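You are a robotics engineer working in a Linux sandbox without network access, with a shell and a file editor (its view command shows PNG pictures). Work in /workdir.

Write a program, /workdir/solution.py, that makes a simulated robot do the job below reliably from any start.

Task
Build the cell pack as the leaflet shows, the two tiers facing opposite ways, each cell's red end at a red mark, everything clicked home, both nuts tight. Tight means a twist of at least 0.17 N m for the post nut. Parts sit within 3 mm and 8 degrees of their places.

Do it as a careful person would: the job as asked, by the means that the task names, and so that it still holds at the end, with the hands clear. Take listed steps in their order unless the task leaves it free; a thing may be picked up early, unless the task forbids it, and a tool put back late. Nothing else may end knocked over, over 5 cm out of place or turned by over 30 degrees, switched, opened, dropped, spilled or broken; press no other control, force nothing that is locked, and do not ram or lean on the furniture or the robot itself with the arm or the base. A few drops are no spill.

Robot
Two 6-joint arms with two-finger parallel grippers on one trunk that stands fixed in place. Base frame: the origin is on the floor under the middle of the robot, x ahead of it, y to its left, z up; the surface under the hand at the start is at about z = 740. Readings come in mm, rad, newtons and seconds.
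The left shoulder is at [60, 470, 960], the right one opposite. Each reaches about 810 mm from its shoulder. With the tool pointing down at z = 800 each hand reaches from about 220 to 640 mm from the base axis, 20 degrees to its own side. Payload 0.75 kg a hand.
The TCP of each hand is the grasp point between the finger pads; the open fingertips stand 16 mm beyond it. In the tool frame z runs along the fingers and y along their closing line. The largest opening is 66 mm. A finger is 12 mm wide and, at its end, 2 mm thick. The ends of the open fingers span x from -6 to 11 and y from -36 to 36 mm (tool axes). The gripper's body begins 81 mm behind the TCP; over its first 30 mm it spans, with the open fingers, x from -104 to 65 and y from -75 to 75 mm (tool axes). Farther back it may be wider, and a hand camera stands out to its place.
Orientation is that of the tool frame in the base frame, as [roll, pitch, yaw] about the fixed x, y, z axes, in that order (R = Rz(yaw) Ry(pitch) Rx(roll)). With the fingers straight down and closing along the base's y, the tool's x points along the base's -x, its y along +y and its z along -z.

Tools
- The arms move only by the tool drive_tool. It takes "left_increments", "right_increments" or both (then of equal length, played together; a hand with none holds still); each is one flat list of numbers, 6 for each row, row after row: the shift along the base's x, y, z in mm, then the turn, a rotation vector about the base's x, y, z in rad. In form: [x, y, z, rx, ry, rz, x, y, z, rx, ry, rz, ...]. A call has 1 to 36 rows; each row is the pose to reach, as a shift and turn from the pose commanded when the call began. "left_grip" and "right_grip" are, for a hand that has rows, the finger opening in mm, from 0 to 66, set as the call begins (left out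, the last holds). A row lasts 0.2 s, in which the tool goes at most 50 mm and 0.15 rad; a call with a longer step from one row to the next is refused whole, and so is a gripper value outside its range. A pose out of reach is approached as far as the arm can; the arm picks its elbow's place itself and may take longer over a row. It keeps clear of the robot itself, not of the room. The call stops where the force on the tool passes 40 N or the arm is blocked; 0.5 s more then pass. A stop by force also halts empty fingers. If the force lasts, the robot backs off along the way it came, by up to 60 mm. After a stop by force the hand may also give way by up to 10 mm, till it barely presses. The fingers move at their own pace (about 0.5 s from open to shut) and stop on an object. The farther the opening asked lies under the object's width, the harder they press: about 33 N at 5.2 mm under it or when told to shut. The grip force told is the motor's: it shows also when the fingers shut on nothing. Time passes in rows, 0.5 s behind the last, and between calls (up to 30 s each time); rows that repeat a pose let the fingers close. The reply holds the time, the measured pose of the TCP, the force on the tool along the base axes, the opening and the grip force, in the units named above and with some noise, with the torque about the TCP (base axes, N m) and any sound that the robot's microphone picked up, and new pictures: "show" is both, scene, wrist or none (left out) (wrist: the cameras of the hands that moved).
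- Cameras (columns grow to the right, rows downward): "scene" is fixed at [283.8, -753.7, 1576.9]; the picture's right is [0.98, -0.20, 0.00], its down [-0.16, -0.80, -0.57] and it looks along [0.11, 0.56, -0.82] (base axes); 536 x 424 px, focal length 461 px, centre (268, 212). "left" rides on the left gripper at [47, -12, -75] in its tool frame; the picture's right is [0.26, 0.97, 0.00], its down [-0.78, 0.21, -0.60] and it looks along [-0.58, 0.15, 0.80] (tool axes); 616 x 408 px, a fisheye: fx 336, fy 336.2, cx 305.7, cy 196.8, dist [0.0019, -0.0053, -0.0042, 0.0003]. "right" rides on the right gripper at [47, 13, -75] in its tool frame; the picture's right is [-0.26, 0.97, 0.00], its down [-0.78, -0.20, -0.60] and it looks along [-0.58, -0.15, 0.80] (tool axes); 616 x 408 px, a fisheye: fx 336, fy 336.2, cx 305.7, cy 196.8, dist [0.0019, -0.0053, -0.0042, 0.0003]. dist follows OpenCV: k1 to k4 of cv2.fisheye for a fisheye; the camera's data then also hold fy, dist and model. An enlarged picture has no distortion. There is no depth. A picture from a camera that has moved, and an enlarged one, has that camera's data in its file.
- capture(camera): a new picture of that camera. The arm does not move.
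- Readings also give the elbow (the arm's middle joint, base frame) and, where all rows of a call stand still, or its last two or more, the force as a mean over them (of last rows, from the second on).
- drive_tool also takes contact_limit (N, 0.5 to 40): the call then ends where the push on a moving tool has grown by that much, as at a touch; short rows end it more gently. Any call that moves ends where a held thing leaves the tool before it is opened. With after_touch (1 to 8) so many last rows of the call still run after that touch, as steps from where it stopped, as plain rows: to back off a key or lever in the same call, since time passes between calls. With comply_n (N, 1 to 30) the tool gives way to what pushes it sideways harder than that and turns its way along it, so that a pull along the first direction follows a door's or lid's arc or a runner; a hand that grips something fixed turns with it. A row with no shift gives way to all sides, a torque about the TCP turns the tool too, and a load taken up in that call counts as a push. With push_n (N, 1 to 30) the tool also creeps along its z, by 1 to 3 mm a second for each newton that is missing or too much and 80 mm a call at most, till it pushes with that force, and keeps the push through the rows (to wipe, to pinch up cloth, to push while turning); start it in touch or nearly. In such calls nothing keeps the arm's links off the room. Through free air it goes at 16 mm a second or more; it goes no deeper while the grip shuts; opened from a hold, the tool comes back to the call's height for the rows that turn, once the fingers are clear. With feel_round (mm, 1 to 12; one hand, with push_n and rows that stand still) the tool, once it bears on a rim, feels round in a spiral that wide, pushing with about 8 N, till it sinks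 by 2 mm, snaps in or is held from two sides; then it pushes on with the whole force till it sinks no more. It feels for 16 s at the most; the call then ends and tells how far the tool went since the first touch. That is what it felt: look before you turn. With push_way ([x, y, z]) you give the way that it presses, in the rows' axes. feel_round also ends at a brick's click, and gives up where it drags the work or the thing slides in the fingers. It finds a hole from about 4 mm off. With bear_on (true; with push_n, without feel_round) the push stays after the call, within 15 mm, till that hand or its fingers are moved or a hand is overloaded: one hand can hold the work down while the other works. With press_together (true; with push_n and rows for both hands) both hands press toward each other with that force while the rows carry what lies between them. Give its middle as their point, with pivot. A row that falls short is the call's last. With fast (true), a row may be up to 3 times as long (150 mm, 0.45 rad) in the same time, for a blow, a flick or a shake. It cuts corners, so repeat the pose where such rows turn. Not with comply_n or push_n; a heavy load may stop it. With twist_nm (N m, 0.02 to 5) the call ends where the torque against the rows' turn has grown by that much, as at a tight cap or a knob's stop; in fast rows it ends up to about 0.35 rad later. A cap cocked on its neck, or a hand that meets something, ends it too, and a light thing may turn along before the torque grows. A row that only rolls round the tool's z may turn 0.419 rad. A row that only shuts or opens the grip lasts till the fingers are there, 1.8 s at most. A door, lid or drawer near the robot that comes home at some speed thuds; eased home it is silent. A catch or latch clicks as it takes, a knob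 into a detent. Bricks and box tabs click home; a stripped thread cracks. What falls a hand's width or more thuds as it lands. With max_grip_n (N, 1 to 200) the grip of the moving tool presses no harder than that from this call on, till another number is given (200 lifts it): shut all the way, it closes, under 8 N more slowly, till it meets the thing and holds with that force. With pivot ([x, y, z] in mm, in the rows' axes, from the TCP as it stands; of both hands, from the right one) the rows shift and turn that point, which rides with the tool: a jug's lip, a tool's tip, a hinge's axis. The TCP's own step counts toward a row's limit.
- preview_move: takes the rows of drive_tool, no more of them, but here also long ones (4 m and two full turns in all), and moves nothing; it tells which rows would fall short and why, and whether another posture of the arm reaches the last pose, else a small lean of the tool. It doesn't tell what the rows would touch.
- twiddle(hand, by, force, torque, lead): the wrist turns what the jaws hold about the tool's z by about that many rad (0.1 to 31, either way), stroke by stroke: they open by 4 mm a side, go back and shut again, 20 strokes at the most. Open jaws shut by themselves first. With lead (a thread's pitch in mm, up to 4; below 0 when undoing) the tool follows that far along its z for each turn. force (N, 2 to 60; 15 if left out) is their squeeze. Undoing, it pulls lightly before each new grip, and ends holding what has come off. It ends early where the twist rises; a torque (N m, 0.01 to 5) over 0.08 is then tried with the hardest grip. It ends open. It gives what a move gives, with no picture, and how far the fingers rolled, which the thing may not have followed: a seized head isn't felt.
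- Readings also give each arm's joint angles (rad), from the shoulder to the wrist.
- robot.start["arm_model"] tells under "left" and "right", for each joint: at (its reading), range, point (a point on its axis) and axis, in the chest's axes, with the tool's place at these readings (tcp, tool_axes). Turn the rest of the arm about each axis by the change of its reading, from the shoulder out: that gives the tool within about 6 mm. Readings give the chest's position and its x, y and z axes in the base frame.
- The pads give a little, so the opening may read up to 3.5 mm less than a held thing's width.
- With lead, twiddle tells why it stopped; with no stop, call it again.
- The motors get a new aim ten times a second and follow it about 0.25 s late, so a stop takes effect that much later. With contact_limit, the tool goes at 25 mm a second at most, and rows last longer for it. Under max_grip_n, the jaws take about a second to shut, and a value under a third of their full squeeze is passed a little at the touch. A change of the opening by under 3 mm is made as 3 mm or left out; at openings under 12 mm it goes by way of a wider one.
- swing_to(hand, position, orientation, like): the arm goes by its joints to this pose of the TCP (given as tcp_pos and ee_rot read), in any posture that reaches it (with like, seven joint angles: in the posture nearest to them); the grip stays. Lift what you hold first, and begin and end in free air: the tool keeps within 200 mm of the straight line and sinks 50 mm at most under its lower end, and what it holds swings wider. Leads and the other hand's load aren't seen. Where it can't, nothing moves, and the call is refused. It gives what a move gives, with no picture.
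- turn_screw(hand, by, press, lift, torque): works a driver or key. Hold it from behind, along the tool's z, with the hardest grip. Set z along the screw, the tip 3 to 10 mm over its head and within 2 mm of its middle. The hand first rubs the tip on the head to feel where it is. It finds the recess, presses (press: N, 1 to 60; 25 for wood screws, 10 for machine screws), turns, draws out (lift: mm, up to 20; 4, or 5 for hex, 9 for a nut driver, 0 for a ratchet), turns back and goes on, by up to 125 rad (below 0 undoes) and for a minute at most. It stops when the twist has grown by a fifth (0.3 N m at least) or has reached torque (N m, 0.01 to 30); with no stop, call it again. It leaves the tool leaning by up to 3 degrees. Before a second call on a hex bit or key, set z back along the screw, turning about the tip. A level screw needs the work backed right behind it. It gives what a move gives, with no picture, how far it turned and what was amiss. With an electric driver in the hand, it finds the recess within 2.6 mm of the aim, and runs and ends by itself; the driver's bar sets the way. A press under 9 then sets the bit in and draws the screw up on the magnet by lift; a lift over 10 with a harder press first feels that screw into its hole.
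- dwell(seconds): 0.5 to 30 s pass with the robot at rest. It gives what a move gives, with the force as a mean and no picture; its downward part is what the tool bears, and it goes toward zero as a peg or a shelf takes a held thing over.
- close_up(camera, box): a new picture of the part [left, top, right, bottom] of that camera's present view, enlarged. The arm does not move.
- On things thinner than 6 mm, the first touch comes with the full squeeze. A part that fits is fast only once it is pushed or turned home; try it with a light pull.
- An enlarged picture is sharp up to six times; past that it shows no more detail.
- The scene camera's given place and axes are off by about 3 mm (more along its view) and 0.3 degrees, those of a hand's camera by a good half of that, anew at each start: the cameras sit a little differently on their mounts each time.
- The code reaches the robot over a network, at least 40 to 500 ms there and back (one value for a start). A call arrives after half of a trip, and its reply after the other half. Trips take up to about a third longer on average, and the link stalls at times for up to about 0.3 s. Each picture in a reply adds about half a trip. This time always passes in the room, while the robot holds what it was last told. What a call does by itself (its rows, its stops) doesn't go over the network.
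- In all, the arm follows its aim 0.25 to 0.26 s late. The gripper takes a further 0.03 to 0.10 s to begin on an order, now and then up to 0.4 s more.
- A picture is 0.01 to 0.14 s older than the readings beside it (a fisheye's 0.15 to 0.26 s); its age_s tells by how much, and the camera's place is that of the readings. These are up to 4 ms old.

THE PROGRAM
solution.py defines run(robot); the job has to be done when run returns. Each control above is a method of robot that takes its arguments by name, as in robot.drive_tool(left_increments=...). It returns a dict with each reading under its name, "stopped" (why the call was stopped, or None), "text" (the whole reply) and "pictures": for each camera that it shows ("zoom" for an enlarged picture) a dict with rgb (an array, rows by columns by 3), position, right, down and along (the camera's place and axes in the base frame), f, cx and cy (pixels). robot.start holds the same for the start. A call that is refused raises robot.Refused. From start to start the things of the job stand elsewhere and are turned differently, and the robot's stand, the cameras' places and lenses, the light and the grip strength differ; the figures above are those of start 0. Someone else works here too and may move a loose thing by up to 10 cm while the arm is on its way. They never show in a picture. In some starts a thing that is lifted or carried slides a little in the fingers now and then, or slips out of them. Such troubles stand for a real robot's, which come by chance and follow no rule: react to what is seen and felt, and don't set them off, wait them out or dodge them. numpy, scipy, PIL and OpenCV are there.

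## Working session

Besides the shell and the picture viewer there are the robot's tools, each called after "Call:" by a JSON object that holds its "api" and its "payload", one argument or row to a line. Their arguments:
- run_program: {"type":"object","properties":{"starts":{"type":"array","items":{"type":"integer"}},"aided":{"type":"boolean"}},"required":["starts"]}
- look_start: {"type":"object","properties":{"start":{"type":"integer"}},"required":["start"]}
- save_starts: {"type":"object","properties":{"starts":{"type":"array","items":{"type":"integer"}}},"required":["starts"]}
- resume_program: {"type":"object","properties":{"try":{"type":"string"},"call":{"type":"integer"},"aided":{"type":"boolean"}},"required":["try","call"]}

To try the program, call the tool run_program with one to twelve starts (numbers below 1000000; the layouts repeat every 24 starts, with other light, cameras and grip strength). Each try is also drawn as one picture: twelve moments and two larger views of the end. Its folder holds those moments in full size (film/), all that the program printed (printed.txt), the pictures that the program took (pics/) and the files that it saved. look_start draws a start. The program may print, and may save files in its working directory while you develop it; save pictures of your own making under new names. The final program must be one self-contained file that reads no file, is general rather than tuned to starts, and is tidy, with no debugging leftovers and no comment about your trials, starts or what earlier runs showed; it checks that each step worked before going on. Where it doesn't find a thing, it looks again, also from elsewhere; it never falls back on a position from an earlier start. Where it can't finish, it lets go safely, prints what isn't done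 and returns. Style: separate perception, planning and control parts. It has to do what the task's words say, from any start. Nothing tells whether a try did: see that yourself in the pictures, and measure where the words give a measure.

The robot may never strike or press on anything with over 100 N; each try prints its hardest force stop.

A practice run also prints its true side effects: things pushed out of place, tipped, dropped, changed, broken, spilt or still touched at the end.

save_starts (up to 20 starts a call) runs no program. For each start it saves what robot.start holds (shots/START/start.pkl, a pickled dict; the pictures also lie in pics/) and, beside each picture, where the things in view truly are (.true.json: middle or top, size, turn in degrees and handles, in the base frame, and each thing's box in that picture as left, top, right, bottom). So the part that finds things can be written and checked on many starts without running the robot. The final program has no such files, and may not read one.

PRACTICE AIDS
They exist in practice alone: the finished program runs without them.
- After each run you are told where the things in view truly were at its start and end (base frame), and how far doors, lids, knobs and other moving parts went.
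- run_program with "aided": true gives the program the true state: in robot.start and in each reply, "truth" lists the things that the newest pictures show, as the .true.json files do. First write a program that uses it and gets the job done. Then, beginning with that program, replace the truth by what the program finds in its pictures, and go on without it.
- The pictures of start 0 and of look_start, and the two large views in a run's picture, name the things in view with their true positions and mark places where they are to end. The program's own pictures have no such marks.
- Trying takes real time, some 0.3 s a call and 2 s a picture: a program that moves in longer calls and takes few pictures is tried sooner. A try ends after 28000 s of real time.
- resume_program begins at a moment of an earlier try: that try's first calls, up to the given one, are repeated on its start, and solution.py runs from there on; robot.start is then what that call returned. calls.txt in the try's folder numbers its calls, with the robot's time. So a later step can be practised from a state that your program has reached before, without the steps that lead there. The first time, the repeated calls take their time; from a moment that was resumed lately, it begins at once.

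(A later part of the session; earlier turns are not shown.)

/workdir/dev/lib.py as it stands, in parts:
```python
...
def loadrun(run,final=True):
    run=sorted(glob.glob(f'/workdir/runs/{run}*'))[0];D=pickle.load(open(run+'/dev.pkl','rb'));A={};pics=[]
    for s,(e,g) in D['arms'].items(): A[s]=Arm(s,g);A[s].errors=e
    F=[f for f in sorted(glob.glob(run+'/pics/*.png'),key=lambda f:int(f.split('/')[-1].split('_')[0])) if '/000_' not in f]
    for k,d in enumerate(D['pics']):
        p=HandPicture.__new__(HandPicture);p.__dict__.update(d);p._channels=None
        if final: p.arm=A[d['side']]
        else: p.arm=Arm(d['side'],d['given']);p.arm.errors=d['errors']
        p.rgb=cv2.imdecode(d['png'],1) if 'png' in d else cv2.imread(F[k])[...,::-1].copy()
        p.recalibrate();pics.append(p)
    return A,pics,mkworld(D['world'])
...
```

Call:
{"api": "run_program", "payload": {
  "starts": [156,157,158,159,160,161,162,163,164,165,166,167]
}}

```text
start 156: the program ran to its end; ended at 2222 s after 1279 calls; force stops 2, the hardest at 40 N; side effects: none; picture: runs/063_start156/film.png
truly, at the start (base frame, mm): pack base middle [574.0, -103.0, 782.0], turned -90.0 degrees; upper cell holder middle [577.0, 167.0, 761.0], turned 90.0 degrees; fuse deck middle [578.0, -373.0, 767.0], turned -90.0 degrees; lithium cell middle [395.0, 44.0, 759.0], turned 70.0 degrees; lithium cell middle [482.0, 73.0, 759.0], turned 51.0 degrees; lithium cell middle [330.0, 140.0, 749.0], turned -149.0 degrees; lithium cell middle [427.0, 186.0, 759.0], turned -90.0 degrees; lithium cell middle [482.0, 273.0, 759.0], turned 153.0 degrees; lithium cell middle [410.0, 295.0, 759.0], turned -122.0 degrees; lithium cell middle [428.0, -278.0, 759.0], turned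 90.0 degrees; lithium cell middle [428.0, -316.0, 759.0], turned -90.0 degrees; lithium cell middle [506.0, -313.0, 759.0], turned -1.0 degrees; lithium cell middle [428.0, -392.0, 759.0], turned -90.0 degrees; lithium cell middle [467.0, -525.0, 749.0], turned -95.0 degrees; lithium cell middle [330.0, -476.0, 749.0], turned 46.0 degrees; post nut middle [380.0, -160.0, 758.0], turned 79.0 degrees
truly, at the end (base frame, mm): pack base middle [509.0, 3.0, 782.0], turned -90.0 degrees; upper cell holder middle [511.0, 2.0, 791.0], turned 90.0 degrees; fuse deck middle [512.0, 3.0, 812.0], turned -90.0 degrees; post nut middle [513.0, 102.0, 816.0], turned 66.0 degrees; post nut middle [512.0, -96.0, 816.0], turned 25.0 degrees; yellow blade fuse middle [512.0, 22.0, 827.0], turned 90.0 degrees; green blade fuse middle [512.0, -16.0, 827.0], turned 91.0 degrees; fuse hood middle [512.0, 3.0, 828.0], turned 90.0 degrees; arming link middle [484.0, -53.0, 825.0], turned 90.0 degrees; purple t-shirt middle [654.0, -691.0, 786.0], its own corners (two of the hem, then the upper outer ends) [[752.0, -734.0, 742.0], [720.0, -715.0, 741.0], [750.0, -652.0, 771.0], [750.0, -665.0, 744.0]], the middle of its top edge [595.0, -670.0, 819.0], 12% lying open
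Trouble: the cover does not sit in its place.
The pack is built.

start 157: the program ran to its end; ended at 2425 s after 1253 calls; force stops 0; side effects: none; picture: runs/063_start157/film.png
truly, at the start (base frame, mm): pack base middle [576.0, -111.0, 782.0], turned -90.0 degrees; upper cell holder middle [578.0, 159.0, 761.0], turned 90.0 degrees; fuse deck middle [581.0, -381.0, 767.0], turned -90.0 degrees; lithium cell middle [333.0, 74.0, 749.0], turned -15.0 degrees; lithium cell middle [445.0, 65.0, 760.0], turned -103.0 degrees; lithium cell middle [428.0, 139.0, 759.0], turned 90.0 degrees; lithium cell middle [402.0, 177.0, 759.0], turned -89.0 degrees; lithium cell middle [428.0, 215.0, 759.0], turned 90.0 degrees; lithium cell middle [384.0, 397.0, 749.0], turned 117.0 degrees; lithium cell middle [430.0, -287.0, 759.0], turned 90.0 degrees; lithium cell middle [447.0, -325.0, 759.0], turned -86.0 degrees; lithium cell middle [430.0, -363.0, 759.0], turned -90.0 degrees; lithium cell middle [335.0, -356.0, 749.0], turned 3.0 degrees; lithium cell middle [329.0, -448.0, 749.0], turned -60.0 degrees; lithium cell middle [490.0, -431.0, 759.0], turned 6.0 degrees; post nut middle [335.0, -193.0, 748.0], turned 132.0 degrees
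truly, at the end (base frame, mm): pack base middle [508.0, 9.0, 782.0], turned -91.0 degrees; upper cell holder middle [511.0, 9.0, 791.0], turned 89.0 degrees; fuse deck middle [510.0, 8.0, 812.0], turned -91.0 degrees; post nut middle [514.0, 108.0, 816.0], turned 2.0 degrees; post nut middle [509.0, -90.0, 816.0], turned -28.0 degrees; yellow blade fuse middle [511.0, 27.0, 827.0], turned 89.0 degrees; green blade fuse middle [510.0, -11.0, 827.0], turned -91.0 degrees; fuse hood middle [510.0, 8.0, 828.0], turned 88.0 degrees; arming link middle [481.0, -47.0, 825.0], turned 89.0 degrees; purple t-shirt middle [654.0, -691.0, 786.0], its own corners (two of the hem, then the upper outer ends) [[752.0, -733.0, 742.0], [720.0, -715.0, 741.0], [751.0, -651.0, 771.0], [750.0, -665.0, 744.0]], the middle of its top edge [596.0, -669.0, 819.0], 12% lying open
The pack is built.

start 158: the program ran to its end; ended at 1857 s after 1196 calls; force stops 0; side effects: none; picture: runs/063_start158/film.png
truly, at the start (base frame, mm): pack base middle [530.0, 34.0, 782.0], turned -90.0 degrees; upper cell holder middle [534.0, 304.0, 761.0], turned 90.0 degrees; fuse deck middle [533.0, -236.0, 767.0], turned -90.0 degrees; lithium cell middle [382.0, 162.0, 759.0], turned -139.0 degrees; lithium cell middle [445.0, 200.0, 759.0], turned -179.0 degrees; lithium cell middle [384.0, 286.0, 759.0], turned 90.0 degrees; lithium cell middle [384.0, 324.0, 759.0], turned -90.0 degrees; lithium cell middle [386.0, 419.0, 759.0], turned -4.0 degrees; lithium cell middle [453.0, 392.0, 759.0], turned -18.0 degrees; lithium cell middle [383.0, -140.0, 759.0], turned 90.0 degrees; lithium cell middle [383.0, -178.0, 759.0], turned -90.0 degrees; lithium cell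 middle [383.0, -216.0, 759.0], turned -90.0 degrees; lithium cell middle [440.0, -246.0, 759.0], turned 4.0 degrees; lithium cell middle [302.0, -269.0, 749.0], turned 168.0 degrees; lithium cell middle [446.0, -342.0, 759.0], turned 155.0 degrees; post nut middle [325.0, -8.0, 758.0], turned 45.0 degrees
truly, at the end (base frame, mm): pack base middle [479.0, 9.0, 782.0], turned -89.0 degrees; upper cell holder middle [481.0, 9.0, 791.0], turned 90.0 degrees; fuse deck middle [482.0, 8.0, 812.0], turned -90.0 degrees; post nut middle [482.0, 108.0, 816.0], turned 37.0 degrees; post nut middle [483.0, -90.0, 816.0], turned -3.0 degrees; yellow blade fuse middle [482.0, 27.0, 827.0], turned 89.0 degrees; green blade fuse middle [482.0, -11.0, 827.0], turned 90.0 degrees; fuse hood middle [482.0, 8.0, 828.0], turned 90.0 degrees; arming link middle [454.0, -48.0, 825.0], turned 90.0 degrees; purple t-shirt middle [604.0, -541.0, 786.0], its own corners (two of the hem, then the upper outer ends) [[702.0, -584.0, 742.0], [670.0, -565.0, 741.0], [700.0, -502.0, 771.0], [700.0, -515.0, 744.0]], the middle of its top edge [545.0, -520.0, 819.0], 12% lying open
The pack is built.

start 159: the program ran to its end; ended at 2234 s after 1346 calls; force stops 0; side effects: none; picture: runs/063_start159/film.png
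truly, at the start (base frame, mm): pack base middle [569.0, -14.0, 782.0], turned -89.0 degrees; upper cell holder middle [568.0, 256.0, 761.0], turned 91.0 degrees; fuse deck middle [576.0, -284.0, 767.0], turned -89.0 degrees; lithium cell middle [420.0, 158.0, 759.0], turned -89.0 degrees; lithium cell middle [419.0, 196.0, 759.0], turned -89.0 degrees; lithium cell middle [328.0, 260.0, 749.0], turned 145.0 degrees; lithium cell middle [418.0, 272.0, 759.0], turned -89.0 degrees; lithium cell middle [418.0, 310.0, 759.0], turned 91.0 degrees; lithium cell middle [302.0, 323.0, 749.0], turned 58.0 degrees; lithium cell middle [425.0, -192.0, 759.0], turned 91.0 degrees; lithium cell middle [340.0, -250.0, 749.0], turned -3.0 degrees; lithium cell middle [426.0, -268.0, 759.0], turned -89.0 degrees; lithium cell middle [488.0, -331.0, 759.0], turned 97.0 degrees; lithium cell middle [496.0, -426.0, 756.0], turned -9.0 degrees; lithium cell middle [405.0, -382.0, 761.0], turned 106.0 degrees; post nut middle [378.0, -86.0, 758.0], turned -148.0 degrees
truly, at the end (base frame, mm): pack base middle [462.0, 5.0, 782.0], turned -90.0 degrees; upper cell holder middle [464.0, 6.0, 791.0], turned 90.0 degrees; fuse deck middle [464.0, 5.0, 812.0], turned -90.0 degrees; post nut middle [464.0, 104.0, 816.0], turned -172.0 degrees; post nut middle [465.0, -94.0, 816.0], turned -169.0 degrees; yellow blade fuse middle [464.0, 25.0, 827.0], turned 90.0 degrees; green blade fuse middle [464.0, -14.0, 827.0], turned 91.0 degrees; fuse hood middle [464.0, 5.0, 828.0], turned 91.0 degrees; arming link middle [436.0, -51.0, 825.0], turned 90.0 degrees; purple t-shirt middle [654.0, -591.0, 786.0], its own corners (two of the hem, then the upper outer ends) [[752.0, -633.0,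 742.0], [720.0, -615.0, 741.0], [751.0, -551.0, 771.0], [750.0, -565.0, 744.0]], the middle of its top edge [595.0, -569.0, 819.0], 12% lying open
Trouble: the nut slipped out of the fingers.
The pack is built.

start 160: the program ran to its end; ended at 2127 s after 1220 calls; force stops 1, the hardest at 40 N; side effects: none; picture: runs/063_start160/film.png
truly, at the start (base frame, mm): pack base middle [579.0, -161.0, 782.0], turned -91.0 degrees; upper cell holder middle [585.0, 109.0, 761.0], turned 89.0 degrees; fuse deck middle [579.0, -431.0, 767.0], turned -91.0 degrees; lithium cell middle [434.0, 16.0, 759.0], turned -91.0 degrees; lithium cell middle [434.0, 54.0, 759.0], turned -91.0 degrees; lithium cell middle [435.0, 92.0, 759.0], turned 89.0 degrees; lithium cell middle [358.0, 174.0, 749.0], turned -168.0 degrees; lithium cell middle [497.0, 234.0, 759.0], turned -43.0 degrees; lithium cell middle [366.0, 257.0, 749.0], turned 90.0 degrees; lithium cell middle [430.0, -334.0, 759.0], turned 89.0 degrees; lithium cell middle [429.0, -372.0, 759.0], turned -91.0 degrees; lithium cell middle [429.0, -410.0, 759.0], turned -91.0 degrees; lithium cell middle [428.0, -448.0, 759.0], turned -91.0 degrees; lithium cell middle [501.0, -513.0, 759.0], turned -165.0 degrees; lithium cell middle [335.0, -518.0, 749.0], turned -10.0 degrees; post nut middle [336.0, -211.0, 748.0], turned 45.0 degrees
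truly, at the end (base frame, mm): pack base middle [514.0, 6.0, 782.0], turned -91.0 degrees; upper cell holder middle [518.0, 5.0, 791.0], turned 89.0 degrees; fuse deck middle [518.0, 6.0, 812.0], turned -91.0 degrees; post nut middle [518.0, 105.0, 816.0], turned -53.0 degrees; post nut middle [516.0, -93.0, 816.0], turned 132.0 degrees; yellow blade fuse middle [518.0, 26.0, 827.0], turned 89.0 degrees; green blade fuse middle [518.0, -12.0, 827.0], turned 90.0 degrees; fuse hood middle [518.0, 6.0, 828.0], turned 89.0 degrees; arming link middle [489.0, -49.0, 825.0], turned 89.0 degrees
The pack is built.

start 161: the program ran to its end; ended at 2208 s after 1176 calls; force stops 0; side effects: none; picture: runs/063_start161/film.png
truly, at the start (base frame, mm): pack base middle [522.0, -69.0, 782.0], turned -89.0 degrees; upper cell holder middle [519.0, 201.0, 761.0], turned 91.0 degrees; fuse deck middle [530.0, -339.0, 767.0], turned -89.0 degrees; lithium cell middle [285.0, 68.0, 749.0], turned 177.0 degrees; lithium cell middle [259.0, 170.0, 749.0], turned 157.0 degrees; lithium cell middle [369.0, 179.0, 759.0], turned 91.0 degrees; lithium cell middle [282.0, 240.0, 749.0], turned -30.0 degrees; lithium cell middle [414.0, 230.0, 760.0], turned -106.0 degrees; lithium cell middle [377.0, 317.0, 759.0], turned -69.0 degrees; lithium cell middle [378.0, -247.0, 759.0], turned 91.0 degrees; lithium cell middle [440.0, -283.0, 759.0], turned -80.0 degrees; lithium cell middle [380.0, -323.0, 759.0], turned -89.0 degrees; lithium cell middle [381.0, -361.0, 759.0], turned -89.0 degrees; lithium cell middle [382.0, -399.0, 759.0], turned 91.0 degrees; lithium cell middle [317.0, -454.0, 758.0], turned -88.0 degrees; post nut middle [410.0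, -149.0, 758.0], turned 96.0 degrees
truly, at the end (base frame, mm): pack base middle [452.0, 1.0, 782.0], turned -90.0 degrees; upper cell holder middle [455.0, 1.0, 791.0], turned 90.0 degrees; fuse deck middle [455.0, 1.0, 812.0], turned -90.0 degrees; post nut middle [455.0, 100.0, 816.0], turned -149.0 degrees; post nut middle [455.0, -98.0, 816.0], turned -133.0 degrees; yellow blade fuse middle [455.0, 20.0, 827.0], turned 90.0 degrees; green blade fuse middle [455.0, -18.0, 827.0], turned 90.0 degrees; fuse hood middle [455.0, 1.0, 828.0], turned 90.0 degrees; arming link middle [426.0, -55.0, 825.0], turned 90.0 degrees; purple t-shirt middle [604.0, -641.0, 786.0], its own corners (two of the hem, then the upper outer ends) [[702.0, -683.0, 742.0], [670.0, -665.0, 741.0], [701.0, -601.0, 771.0], [700.0, -615.0, 744.0]], the middle of its top edge [545.0, -619.0, 819.0], 12% lying open
The pack is built.

start 162: the program ran to its end; ended at 2004 s after 1264 calls; force stops 0; side effects: none; picture: runs/063_start162/film.png
truly, at the start (base frame, mm): pack base middle [516.0, 22.0, 782.0], turned -91.0 degrees; upper cell holder middle [524.0, 292.0, 761.0], turned 89.0 degrees; fuse deck middle [515.0, -248.0, 767.0], turned -91.0 degrees; lithium cell middle [372.0, 200.0, 759.0], turned -91.0 degrees; lithium cell middle [373.0, 238.0, 759.0], turned -91.0 degrees; lithium cell middle [344.0, 276.0, 759.0], turned -91.0 degrees; lithium cell middle [374.0, 314.0, 759.0], turned -91.0 degrees; lithium cell middle [449.0, 406.0, 759.0], turned -18.0 degrees; lithium cell middle [354.0, 352.0, 760.0], turned 97.0 degrees; lithium cell middle [286.0, -157.0, 755.0], turned 89.0 degrees; lithium cell middle [425.0, -115.0, 759.0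], turned 161.0 degrees; lithium cell middle [365.0, -226.0, 759.0], turned -91.0 degrees; lithium cell middle [441.0, -261.0, 759.0], turned -8.0 degrees; lithium cell middle [364.0, -302.0, 759.0], turned 89.0 degrees; lithium cell middle [287.0, -293.0, 749.0], turned 13.0 degrees; post nut middle [382.0, -30.0, 758.0], turned -16.0 degrees
truly, at the end (base frame, mm): pack base middle [469.0, 0.0, 782.0], turned -91.0 degrees; upper cell holder middle [473.0, -1.0, 791.0], turned 89.0 degrees; fuse deck middle [471.0, 0.0, 812.0], turned -91.0 degrees; post nut middle [473.0, 99.0, 816.0], turned 168.0 degrees; post nut middle [471.0, -99.0, 816.0], turned 161.0 degrees; yellow blade fuse middle [471.0, 19.0, 827.0], turned -91.0 degrees; green blade fuse middle [471.0, -19.0, 827.0], turned 89.0 degrees; fuse hood middle [471.0, 0.0, 828.0], turned -91.0 degrees; arming link middle [442.0, -56.0, 825.0], turned 90.0 degrees; purple t-shirt middle [604.0, -541.0, 786.0], its own corners (two of the hem, then the upper outer ends) [[702.0, -584.0, 742.0], [670.0, -565.0, 741.0], [700.0, -502.0, 771.0], [700.0, -515.0, 744.0]], the middle of its top edge [545.0, -520.0, 819.0], 12% lying open
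Trouble: the fingers did not get hold of the yellow fuse.
The pack is built.

start 163: the program ran to its end; ended at 2440 s after 1280 calls; force stops 0; side effects: none; picture: runs/063_start163/film.png
truly, at the start (base frame, mm): pack base middle [527.0, -32.0, 782.0], turned -89.0 degrees; upper cell holder middle [527.0, 238.0, 761.0], turned 91.0 degrees; fuse deck middle [533.0, -302.0, 767.0], turned -89.0 degrees; lithium cell middle [386.0, 102.0, 759.0], turned -179.0 degrees; lithium cell middle [454.0, 165.0, 759.0], turned 5.0 degrees; lithium cell middle [377.0, 218.0, 759.0], turned 91.0 degrees; lithium cell middle [254.0, 297.0, 749.0], turned 155.0 degrees; lithium cell middle [437.0, 251.0, 759.0], turned -176.0 degrees; lithium cell middle [376.0, 332.0, 759.0], turned 91.0 degrees; lithium cell middle [409.0, -208.0, 759.0], turned 94.0 degrees; lithium cell middle [262.0, -161.0, 749.0], turned 140.0 degrees; lithium cell middle [382.0, -284.0, 759.0], turned -89.0 degrees; lithium cell middle [270.0, -407.0, 749.0], turned 33.0 degrees; lithium cell middle [443.0, -341.0, 759.0], turned 12.0 degrees; lithium cell middle [384.0, -398.0, 759.0], turned -89.0 degrees; post nut middle [312.0, -125.0, 751.0], turned -78.0 degrees
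truly, at the end (base frame, mm): pack base middle [486.0, -8.0, 782.0], turned -91.0 degrees; upper cell holder middle [488.0, -8.0, 791.0], turned 89.0 degrees; fuse deck middle [488.0, -9.0, 812.0], turned -91.0 degrees; lithium cell middle [490.0, 66.0, 769.0], turned -91.0 degrees; post nut middle [490.0, 91.0, 816.0], turned 132.0 degrees; post nut middle [488.0, -107.0, 816.0], turned 6.0 degrees; green blade fuse middle [488.0, -28.0, 827.0], turned 90.0 degrees; fuse hood middle [488.0, -9.0, 828.0], turned -90.0 degrees; arming link middle [460.0, -65.0, 825.0], turned 90.0 degrees; purple t-shirt middle [604.0, -641.0, 786.0], its own corners (two of the hem, then the upper outer ends) [[702.0, -683.0, 742.0], [670.0, -665.0, 741.0], [701.0, -601.0, 771.0], [700.0, -615.0, 744.0]], the middle of its top edge [545.0, -619.0, 819.0], 12% lying open
Trouble: the cell slipped out of the fingers.
Trouble: the cell slipped out of the fingers.
The pack is built.

start 164: the program ran to its end; ended at 2227 s after 1226 calls; force stops 1, the hardest at 40 N; side effects: none; picture: runs/063_start164/film.png
truly, at the start (base frame, mm): pack base middle [525.0, -58.0, 782.0], turned -89.0 degrees; upper cell holder middle [523.0, 212.0, 761.0], turned 91.0 degrees; fuse deck middle [534.0, -327.0, 767.0], turned -89.0 degrees; lithium cell middle [299.0, 19.0, 749.0], turned -4.0 degrees; lithium cell middle [374.0, 153.0, 759.0], turned -89.0 degrees; lithium cell middle [257.0, 107.0, 749.0], turned -137.0 degrees; lithium cell middle [372.0, 229.0, 759.0], turned -89.0 degrees; lithium cell middle [372.0, 267.0, 759.0], turned 91.0 degrees; lithium cell middle [348.0, 326.0, 759.0], turned -90.0 degrees; lithium cell middle [356.0, -204.0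, 759.0], turned -29.0 degrees; lithium cell middle [383.0, -273.0, 759.0], turned -89.0 degrees; lithium cell middle [446.0, -306.0, 759.0], turned 174.0 degrees; lithium cell middle [312.0, -339.0, 749.0], turned 0.0 degrees; lithium cell middle [307.0, -424.0, 755.0], turned -88.0 degrees; lithium cell middle [425.0, -454.0, 759.0], turned 87.0 degrees; post nut middle [360.0, -126.0, 758.0], turned -89.0 degrees
truly, at the end (base frame, mm): pack base middle [464.0, -3.0, 782.0], turned -93.0 degrees; upper cell holder middle [467.0, -2.0, 791.0], turned 86.0 degrees; fuse deck middle [466.0, -4.0, 812.0], turned -93.0 degrees; lithium cell middle [472.0, 71.0, 792.0], turned 87.0 degrees; lithium cell middle [471.0, 70.0, 769.0], turned -94.0 degrees; post nut middle [473.0, 96.0, 816.0], turned -112.0 degrees; post nut middle [461.0, -102.0, 816.0], turned 103.0 degrees; yellow blade fuse middle [467.0, 15.0, 827.0], turned 86.0 degrees; green blade fuse middle [465.0, -23.0, 827.0], turned 86.0 degrees; fuse hood middle [466.0, -4.0, 828.0], turned 87.0 degrees; arming link middle [434.0, -58.0, 825.0], turned 87.0 degrees; purple t-shirt middle [604.0, -641.0, 786.0], its own corners (two of the hem, then the upper outer ends) [[702.0, -684.0, 742.0], [670.0, -665.0, 741.0], [700.0, -602.0, 771.0], [700.0, -615.0, 744.0]], the middle of its top edge [545.0, -620.0, 819.0], 12% lying open
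The pack is built.

start 165: the program ran to its end; ended at 2503 s after 1271 calls; force stops 0; side effects: none; picture: runs/063_start165/film.png
truly, at the start (base frame, mm): pack base middle [524.0, 35.0, 782.0], turned -91.0 degrees; upper cell holder middle [531.0, 305.0, 761.0], turned 89.0 degrees; fuse deck middle [523.0, -235.0, 767.0], turned -91.0 degrees; lithium cell middle [418.0, 197.0, 759.0], turned 110.0 degrees; lithium cell middle [298.0, 180.0, 749.0], turned 170.0 degrees; lithium cell middle [380.0, 289.0, 759.0], turned 89.0 degrees; lithium cell middle [450.0, 291.0, 759.0], turned 21.0 degrees; lithium cell middle [317.0, 333.0, 758.0], turned 92.0 degrees; lithium cell middle [466.0, 527.0, 749.0], turned -103.0 degrees; lithium cell middle [374.0, -137.0, 759.0], turned 89.0 degrees; lithium cell middle [374.0, -175.0, 759.0], turned -91.0 degrees; lithium cell middle [373.0, -213.0, 759.0], turned -91.0 degrees; lithium cell middle [373.0, -251.0, 759.0], turned -91.0 degrees; lithium cell middle [253.0, -344.0, 749.0], turned 28.0 degrees; lithium cell middle [408.0, -311.0, 759.0], turned -97.0 degrees; post nut middle [371.0, 18.0, 759.0], turned 155.0 degrees
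truly, at the end (base frame, mm): pack base middle [455.0, 8.0, 782.0], turned -95.0 degrees; upper cell holder middle [456.0, 7.0, 791.0], turned 85.0 degrees; fuse deck middle [457.0, 7.0, 812.0], turned -95.0 degrees; post nut middle [466.0, 106.0, 816.0], turned 37.0 degrees; post nut middle [449.0, -91.0, 816.0], turned 129.0 degrees; yellow blade fuse middle [458.0, 26.0, 827.0], turned 85.0 degrees; green blade fuse middle [455.0, -12.0, 827.0], turned 85.0 degrees; fuse hood middle [457.0, 7.0, 828.0], turned -95.0 degrees; arming link middle [424.0, -47.0, 825.0], turned 85.0 degrees; purple t-shirt middle [604.0, -541.0, 786.0], its own corners (two of the hem, then the upper outer ends) [[702.0, -584.0, 742.0], [670.0, -565.0, 741.0], [700.0, -502.0, 771.0], [700.0, -515.0, 744.0]], the middle of its top edge [545.0, -520.0, 819.0], 12% lying open
Trouble: the upper holder slipped out of the fingers.
The pack is built.

start 166: the program ran to its end; ended at 2141 s after 1283 calls; force stops 2, the hardest at 40 N; side effects: none; picture: runs/063_start166/film.png
truly, at the start (base frame, mm): pack base middle [520.0, -80.0, 782.0], turned -91.0 degrees; upper cell holder middle [530.0, 190.0, 761.0], turned 89.0 degrees; fuse deck middle [516.0, -350.0, 767.0], turned -91.0 degrees; lithium cell middle [378.0, 99.0, 759.0], turned -91.0 degrees; lithium cell middle [261.0, 140.0, 749.0], turned 137.0 degrees; lithium cell middle [440.0, 146.0, 759.0], turned -127.0 degrees; lithium cell middle [382.0, 165.0, 759.0], turned -177.0 degrees; lithium cell middle [280.0, 271.0, 749.0], turned 134.0 degrees; lithium cell middle [453.0, 246.0, 759.0], turned 159.0 degrees; lithium cell middle [293.0, -250.0, 749.0], turned 9.0 degrees; lithium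 cell middle [368.0, -289.0, 759.0], turned -91.0 degrees; lithium cell middle [367.0, -327.0, 759.0], turned -91.0 degrees; lithium cell middle [366.0, -365.0, 759.0], turned -91.0 degrees; lithium cell middle [321.0, -468.0, 759.0], turned 66.0 degrees; lithium cell middle [451.0, -583.0, 749.0], turned 90.0 degrees; post nut middle [409.0, -179.0, 758.0], turned -100.0 degrees
truly, at the end (base frame, mm): pack base middle [481.0, 5.0, 782.0], turned -91.0 degrees; upper cell holder middle [484.0, 4.0, 791.0], turned 90.0 degrees; fuse deck middle [484.0, 4.0, 812.0], turned -90.0 degrees; lithium cell middle [483.0, -69.0, 769.0], turned 89.0 degrees; post nut middle [485.0, 104.0, 816.0], turned -132.0 degrees; post nut middle [483.0, -94.0, 816.0], turned 152.0 degrees; yellow blade fuse middle [484.0, 23.0, 827.0], turned 89.0 degrees; green blade fuse middle [484.0, -15.0, 827.0], turned 89.0 degrees; fuse hood middle [484.0, 4.0, 828.0], turned -90.0 degrees; arming link middle [456.0, -52.0, 825.0], turned 90.0 degrees; purple t-shirt middle [604.0, -691.0, 786.0], its own corners (two of the hem, then the upper outer ends) [[702.0, -734.0, 742.0], [670.0, -715.0, 741.0], [700.0, -652.0, 771.0], [700.0, -665.0, 744.0]], the middle of its top edge [545.0, -670.0, 819.0], 12% lying open
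The pack is built.

start 167: the program ran to its end; ended at 2036 s after 1303 calls; force stops 0; side effects: none; picture: runs/063_start167/film.png
truly, at the start (base frame, mm): pack base middle [576.0, -34.0, 782.0], turned -89.0 degrees; upper cell holder middle [573.0, 236.0, 761.0], turned 91.0 degrees; fuse deck middle [584.0, -304.0, 767.0], turned -89.0 degrees; lithium cell middle [447.0, 48.0, 759.0], turned 66.0 degrees; lithium cell middle [424.0, 176.0, 759.0], turned -89.0 degrees; lithium cell middle [424.0, 214.0, 759.0], turned 91.0 degrees; lithium cell middle [329.0, 196.0, 749.0], turned -178.0 degrees; lithium cell middle [485.0, 244.0, 759.0], turned -6.0 degrees; lithium cell middle [374.0, 341.0, 759.0], turned 104.0 degrees; lithium cell middle [440.0, -187.0, 759.0], turned 100.0 degrees; lithium cell middle [433.0, -250.0, 759.0], turned -89.0 degrees; lithium cell middle [434.0, -288.0, 759.0], turned -89.0 degrees; lithium cell middle [336.0, -290.0, 749.0], turned 51.0 degrees; lithium cell middle [435.0, -364.0, 759.0], turned 91.0 degrees; lithium cell middle [319.0, -453.0, 749.0], turned 54.0 degrees; post nut middle [409.0, -75.0, 758.0], turned -130.0 degrees
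truly, at the end (base frame, mm): pack base middle [469.0, 4.0, 782.0], turned -90.0 degrees; upper cell holder middle [471.0, 3.0, 791.0], turned 89.0 degrees; fuse deck middle [471.0, 3.0, 812.0], turned -90.0 degrees; post nut middle [473.0, 103.0, 816.0], turned 154.0 degrees; post nut middle [471.0, -95.0, 816.0], turned -48.0 degrees; yellow blade fuse middle [471.0, 22.0, 827.0], turned 90.0 degrees; green blade fuse middle [471.0, -16.0, 827.0], turned 89.0 degrees; fuse hood middle [471.0, 3.0, 828.0], turned -90.0 degrees; arming link middle [443.0, -53.0, 825.0], turned 89.0 degrees; purple t-shirt middle [654.0, -641.0, 786.0], its own corners (two of the hem, then the upper outer ends) [[752.0, -684.0, 742.0], [720.0, -665.0, 741.0], [750.0, -602.0, 771.0], [750.0, -615.0, 744.0]], the middle of its top edge [595.0, -620.0, 819.0], 12% lying open
The pack is built.
```

```bash
cd /workdir && ls runs | tail -12 && for s in 156 157 158 159 160 161 162 163 164 165 166 167; do echo "== $s"; cat runs/063_start$s/printed.txt; done; ls runs/063_start163 runs/063_start163/film; cp solution.py /tmp/solution_063.py; md5sum solution.py
```

```text
063_start156
063_start157
063_start158
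063_start159
063_start160
063_start161
063_start162
063_start163
063_start164
063_start165
063_start166
063_start167
== 156
Trouble: the cover does not sit in its place.
The pack is built.
== 157
The pack is built.
== 158
The pack is built.
== 159
Trouble: the nut slipped out of the fingers.
The pack is built.
== 160
The pack is built.
== 161
The pack is built.
== 162
Trouble: the fingers did not get hold of the yellow fuse.
The pack is built.
== 163
Trouble: the cell slipped out of the fingers.
Trouble: the cell slipped out of the fingers.
The pack is built.
== 164
The pack is built.
== 165
Trouble: the upper holder slipped out of the fingers.
The pack is built.
== 166
The pack is built.
== 167
The pack is built.
runs/063_start163:
calls.txt
film
film.png
pics
printed.txt
solution.py

runs/063_start163/film:
00_0s.png
01_52s.png
02_104s.png
03_219s.png
04_362s.png
05_562s.png
06_780s.png
07_966s.png
08_1191s.png
09_1634s.png
10_2009s.png
11_2440s.png
1c336b9538d5c158adffb867f56f4fa1  solution.py
```

View /workdir/runs/063_start163/film.png

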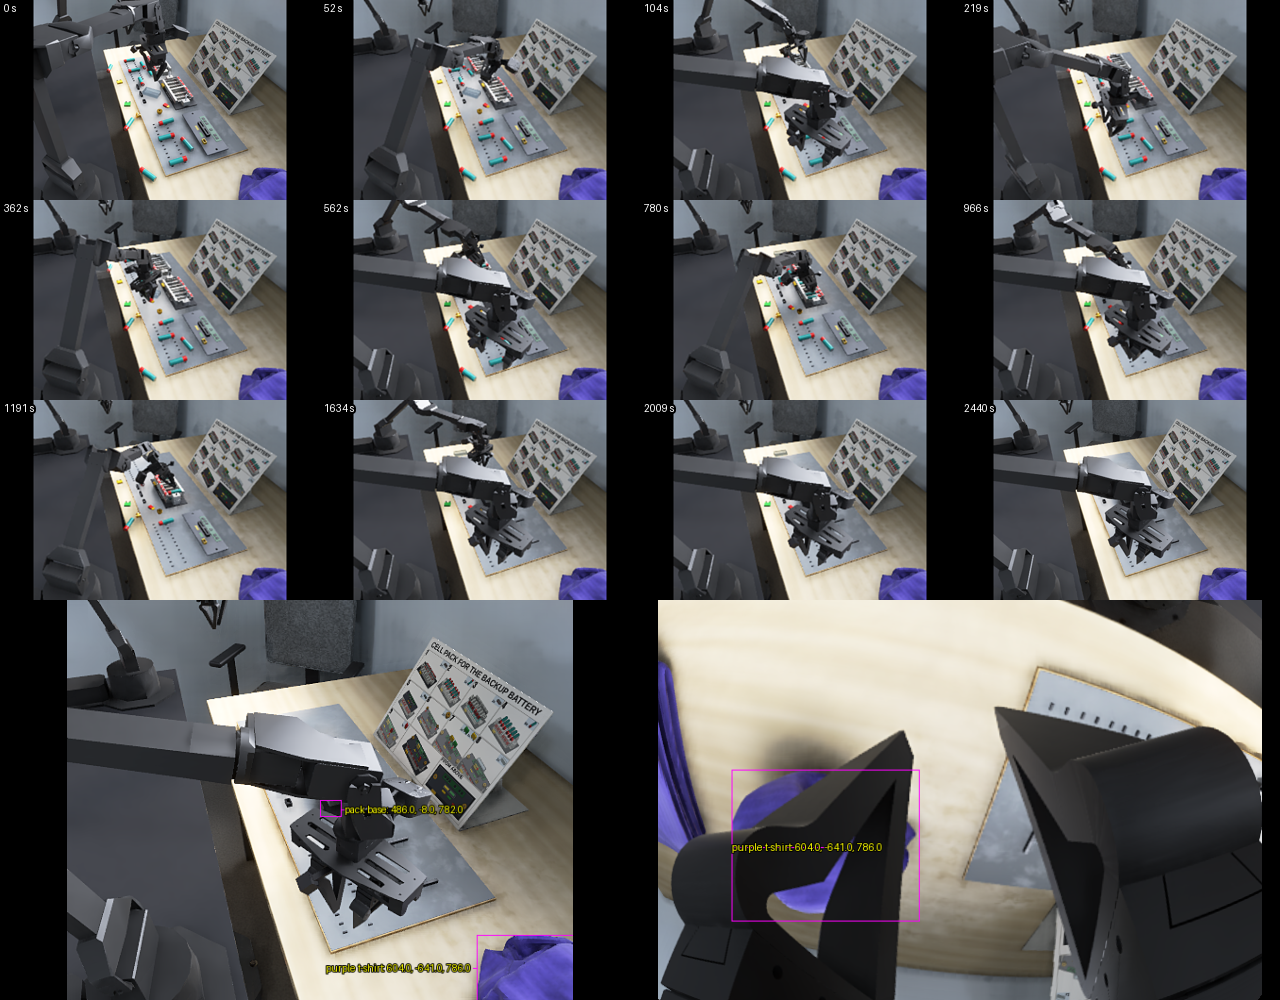

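```bash
cd /workdir && ls runs/063_start163/pics | tail -14; tail -25 runs/063_start163/calls.txt | cut -c1-200; sed -n '/^def run/,$p' solution.py; grep -n "    def " src/j_job.py
```

```text
981_zoom.json
981_zoom.png
990_right.json
990_right.png
991_zoom.json
991_zoom.png
992_right.json
992_right.png
994_right.json
994_right.png
995_zoom.json
995_zoom.png
996_right.json
996_right.png
1256 2401.0 s drive_tool
1257 2402.0 s drive_tool
1258 2402.6 s close_up
1259 2404.0 s drive_tool
1260 2406.5 s drive_tool
1261 2407.8 s drive_tool
1262 2409.2 s drive_tool
1263 2410.5 s drive_tool
1264 2411.7 s drive_tool
1265 2413.0 s drive_tool
1266 2415.3 s drive_tool
1267 2417.0 s drive_tool
1268 2418.1 s drive_tool
1269 2418.7 s close_up
1270 2420.9 s drive_tool
1271 2422.8 s drive_tool
1272 2424.3 s drive_tool
1273 2425.6 s drive_tool
1274 2427.3 s drive_tool
1275 2428.4 s swing_to
1276 2429.5 s swing_to
1277 2431.3 s drive_tool
1278 2432.4 s swing_to
1279 2438.2 s drive_tool
1280 2439.4 s swing_to
def run(robot):
    Job(robot).run()
13:    def __init__(self, robot):
17:    def take(self, choose):
36:    def persist(step, mend, tries):
48:    def free_hands(self):
64:    def recover(self):
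74:    def search(self, depth, wanted=None):
80:    def look_around(self):
88:    def move_aside(self, thing, reserved):
89:        def choose():
100:    def within_reach(self):
103:    def drag_pack(self, goal):
117:    def draw_pack_near(self):
133:    def restore(self):
139:    def find_loose(self, kind):
147:    def choose_part(self, seat):
171:    def fetch(self, seat):
181:    def fill(self, seat):
192:    def withdraw(self):
197:    def run(self):
```

```bash
cd /workdir && cat src/j_job.py; for s in 156 163; do ls runs/063_start$s/pics | grep png | sort -n | tail -12 | tr '\n' ' '; echo; done
```

```text
# =====================================================================================
# The job
# =====================================================================================

FRONT_STRIP, WHOLE_DEPTH = 220, 380


class Job:
    """Builds the pack step by step, in the leaflet's order."""

    def __init__(self, robot):
        self.worker = Worker(robot)
        self.world, self.arms = self.worker.world, self.worker.arms

    def take(self, choose):
        """Get hold of the part and by the plan that `choose` gives, choosing anew if a close look spoils the plan. Returns the hand."""
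        for _ in range(5):
            thing, plan = choose()
            if (plan is None or thing.eluded) and thing.kind not in LARGE and self.worker.shove(thing):
                continue
            if plan is None:
                self.worker.clarify(thing)
                continue
            if plan.seat and thing.kind in LARGE:
                self.worker.rehearse(plan)
            tool = self.worker.approach(thing, plan)
            if tool is not None:
                hand = self.worker.hands[plan.arm.side]
                self.worker.grasp(hand, thing, plan, tool)
                return hand
        raise Failed(f'no hand can get at the {thing.kind.name}')

    @staticmethod
    def persist(step, mend, tries):
        """Do a step, and after a trouble `mend` things and do it again. Returns whether it got done."""
        for attempt in range(tries):
            try:
                if attempt:
                    mend()
                step()
                return True
            except (Failed, np.linalg.LinAlgError) as trouble:
                print(f'Trouble: {trouble}.')
        return False

    def free_hands(self):
        """Raise the hand that is at work and empty it: what it still holds goes to a free place."""
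        for hand in self.worker.hands.values():
            if hand in self.worker.parked:
                continue
            hand.anchor()
            if hand.held and hand.held not in self.world.pack():
                self.worker.lift(hand, HOVER)
                self.worker.put_away(hand)
                continue
            if hand.held:
                hand.let_go()
            if hand.gap > hand.opening + 3:
                hand.grip(min(hand.gap + 12, WIDEST))
            self.worker.lift(hand, HOVER)

    def recover(self):
        """After a trouble: empty the hands, and find the pack and whatever has fallen."""
        self.free_hands()
        if self.world.the(MAT):
            self.worker.review_pack()
        for hand in self.worker.hands.values():
            while hand.lost:
                self.worker.trace(hand.lost.pop())
                self.world.seat_fallen()

    def search(self, depth, wanted=None):
        """Look over the table for the loose parts, the clear cover too if that is missing."""
        pictures = self.worker.survey(depth, wanted)
        if pictures and not self.world.the(COVER):
            self.worker.find_cover(pictures, apply(self.world.the(MAT).place, (TABLE_SPAN[0][0] + depth / 2, 0, 0)), (depth / 2, 520))

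    def look_around(self):
        self.world.things = []
        self.worker.calibrate()
        self.search(FRONT_STRIP)
        if not self.world.complete():
            self.search(WHOLE_DEPTH)
        self.world.unseen = []

    def move_aside(self, thing, reserved):
        def choose():
            if thing not in self.world.things:
                raise Failed(f'the {thing.kind.name} is not where it was')
            picks = pick_stances(self.arms, self.world.relief([thing]), thing)
            rests = thing.kind.rests[:1] if thing.kind is NUT else thing.kind.rests
            return thing, plan_removal(picks, self.world.relief([thing], reserved), thing, rests, thing.middle)

        hand = self.take(choose)
        self.worker.lift(hand, 20)
        self.worker.set_down(hand)

    def within_reach(self):
        return post_slack(self.arms, self.world.the(BASE).place) > 0.05

    def drag_pack(self, goal):
        """Take the pack by its uppermost large part and slide it towards a goal, unless a close look shows something in the way."""
        pack = self.world.pack()
        handle, relief = [thing for thing in pack if thing.kind in LARGE][-1], self.world.relief(pack)
        target = goal @ handle.seat.home if handle.seat else goal
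        plan = cheapest(Transfer(pick, Stances(pick.arm, relief, handle.kind, target, Stances.PUTTING, 1.0))
                        for pick in pick_stances(self.arms, self.world.relief([handle]), handle))
        if plan is None:
            raise Failed(f'no hand can get at the {handle.kind.name}')
        hand, tool = self.worker.hands[plan.arm.side], self.worker.approach(handle, plan)
        if tool is not None and not plan_workplace(self.arms, self.world)[1]:
            self.worker.grasp(hand, handle, plan, tool)
            self.worker.slide(hand)

    def draw_pack_near(self):
        """Slide the base, with all that is in it, to where the hands can work on it from above."""
        base = self.world.the(BASE)
        for attempt in range(10):
            goal, in_way = plan_workplace(self.arms, self.world)
            if goal is None:
                raise Failed('there is no room to work on the base')
            tolerance = 10 if self.within_reach() else 3 + attempt
            if in_way:
                self.move_aside(min(in_way, key=lambda thing: thing.kind is HOLDER), [([swept_by_base(base.place, goal, 20)], np.eye(4))])
            elif np.linalg.norm(between(base.place, goal) * [1, 1, 0, 0, 0, POST_Y]) < tolerance:
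                return
            else:
                self.drag_pack(goal)
        raise Failed('the base does not get to its workplace')

    def restore(self):
        """Recover from a trouble, and draw the pack back if it has got out of reach before its nuts are tight."""
        self.recover()
        if not self.within_reach() and not any(map(self.world.seated_in, FUSE_SEATS)):
            self.persist(self.draw_pack_near, self.recover, 2)

    def find_loose(self, kind):
        """The loose parts of a kind; if none is known, the whole table is looked over for one."""
        if not self.world.loose(kind):
            self.search(WHOLE_DEPTH, kind)
        if not self.world.loose(kind):
            raise Failed(f'no {kind.name} is to be seen')
        return self.world.loose(kind)

    def choose_part(self, seat):
        """A loose part for a seat, and its transfer: into the seat if one can be had, or else to a stopover."""
        things, options = self.find_loose(seat.kind), []
        things = [thing for thing in things if self.world.on_pack(thing)] or things
        puts = seat_stances(self.arms, self.world.relief(things), seat, self.world.the(BASE).place)
        if not any(np.isfinite(put.costs).any() for put in puts):
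            raise Failed(f'no hand can get at the place of the {seat.name}')
        for thing in sorted(things, key=lambda thing: (thing.failures, -thing.middle[1] * np.sign(seat.home[1, 3]))):
            picks = pick_stances(self.arms, self.world.relief([thing]), thing)
            plan = cheapest(Transfer(pick, put) for pick, put in zip(picks, puts))
            options.append((plan.cost + thing.failures if plan else np.inf, thing, picks, plan))
            if options[-1][0] < GOOD_ENOUGH:
                break
        _, thing, _, plan = min(options, key=lambda option: option[0])
        if plan:
            plan.seat = seat
            return thing, plan
        for _, thing, picks, _ in options:
            relief = self.world.relief([thing])
            plan = plan_stopover(picks, puts, relief, seat.kind, True) or plan_stopover(picks, puts, relief, seat.kind, False)
            if plan:
                break
        return thing, plan

    def fetch(self, seat):
        """Take up a part so that it can go into its seat. Returns the hand."""
        for _ in range(6):
            hand = self.take(lambda: self.choose_part(seat))
            self.worker.lift(hand, 20)
            if hand.plan.seat:
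                return hand
            self.worker.set_down(hand)
        raise Failed(f'the {seat.name} cannot be brought to its place')

    def fill(self, seat):
        if not self.world.seated_in(seat):
            self.worker.insert(self.fetch(seat))
        thing = self.world.seated_in(seat)
        hand = self.worker.working_hand(thing.middle)
        self.worker.engage(hand)
        self.worker.secure(hand, thing)
        if self.world.used_up(seat.kind):
            for phantom in self.world.loose(seat.kind):
                self.world.things.remove(phantom)

    def withdraw(self):
        self.free_hands()
        for hand in self.worker.hands.values():
            self.worker.park(hand)

    def run(self):
        to_do = list(LEAFLET)
        if self.persist(self.look_around, self.recover, 3) and self.persist(self.draw_pack_near, self.recover, 6):
            while to_do and self.persist(lambda: self.fill(to_do[0]), self.restore, 6):
                to_do.pop(0)
        print('Not done: ' + ', '.join(seat.name for seat in to_do) if to_do else 'The pack is built.')
        if not self.persist(self.withdraw, self.free_hands, 4):
            print('Not done: taking the hands away')


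def run(robot):
    Job(robot).run()
1288_zoom.png 1294_right.png 1306_right.png 1307_zoom.png 1316_right.png 1317_zoom.png 1318_right.png 1321_right.png 1322_zoom.png 1323_right.png 1335_right.png 1336_zoom.png 
1296_zoom.png 1303_right.png 1314_right.png 1315_zoom.png 1324_right.png 1325_zoom.png 1326_right.png 1328_right.png 1329_zoom.png 1330_right.png 1339_right.png 1340_zoom.png 
```

```bash
cd /workdir && cat > /tmp/ends.py <<'E'
import sys, glob, os, cv2, numpy as np
run = sys.argv[1]; which = sys.argv[2]; out = sys.argv[3]
tiles = []
for d in sorted(glob.glob(f'runs/{run}_start*')):
    fs = sorted(glob.glob(d + '/pics/*.png'), key=lambda f: int(os.path.basename(f).split('_')[0]))
    fs = [f for f in fs if ('zoom' in f) == (which == 'zoom')]
    im = cv2.imread(fs[-1]); 
    h, w = im.shape[:2]; s = min(520 / w, 390 / h)
    im = cv2.resize(im, None, fx=s, fy=s, interpolation=cv2.INTER_AREA)
    t = np.zeros((390, 520, 3), np.uint8); t[:im.shape[0], :im.shape[1]] = im[:390, :520]
    cv2.putText(t, d.split('start')[1] + ' ' + os.path.basename(fs[-1]), (5, 20), 0, 0.6, (0, 255, 255), 2)
    tiles.append(t)
while len(tiles) % 3: tiles.append(np.zeros_like(tiles[0]))
cv2.imwrite(out, np.vstack([np.hstack(tiles[i:i + 3]) for i in range(0, len(tiles), 3)]))
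E
python3 /tmp/ends.py 063 zoom v/ends_zoom.png; python3 /tmp/ends.py 063 wrist v/ends_wrist.png
```

```text
(no output)
```

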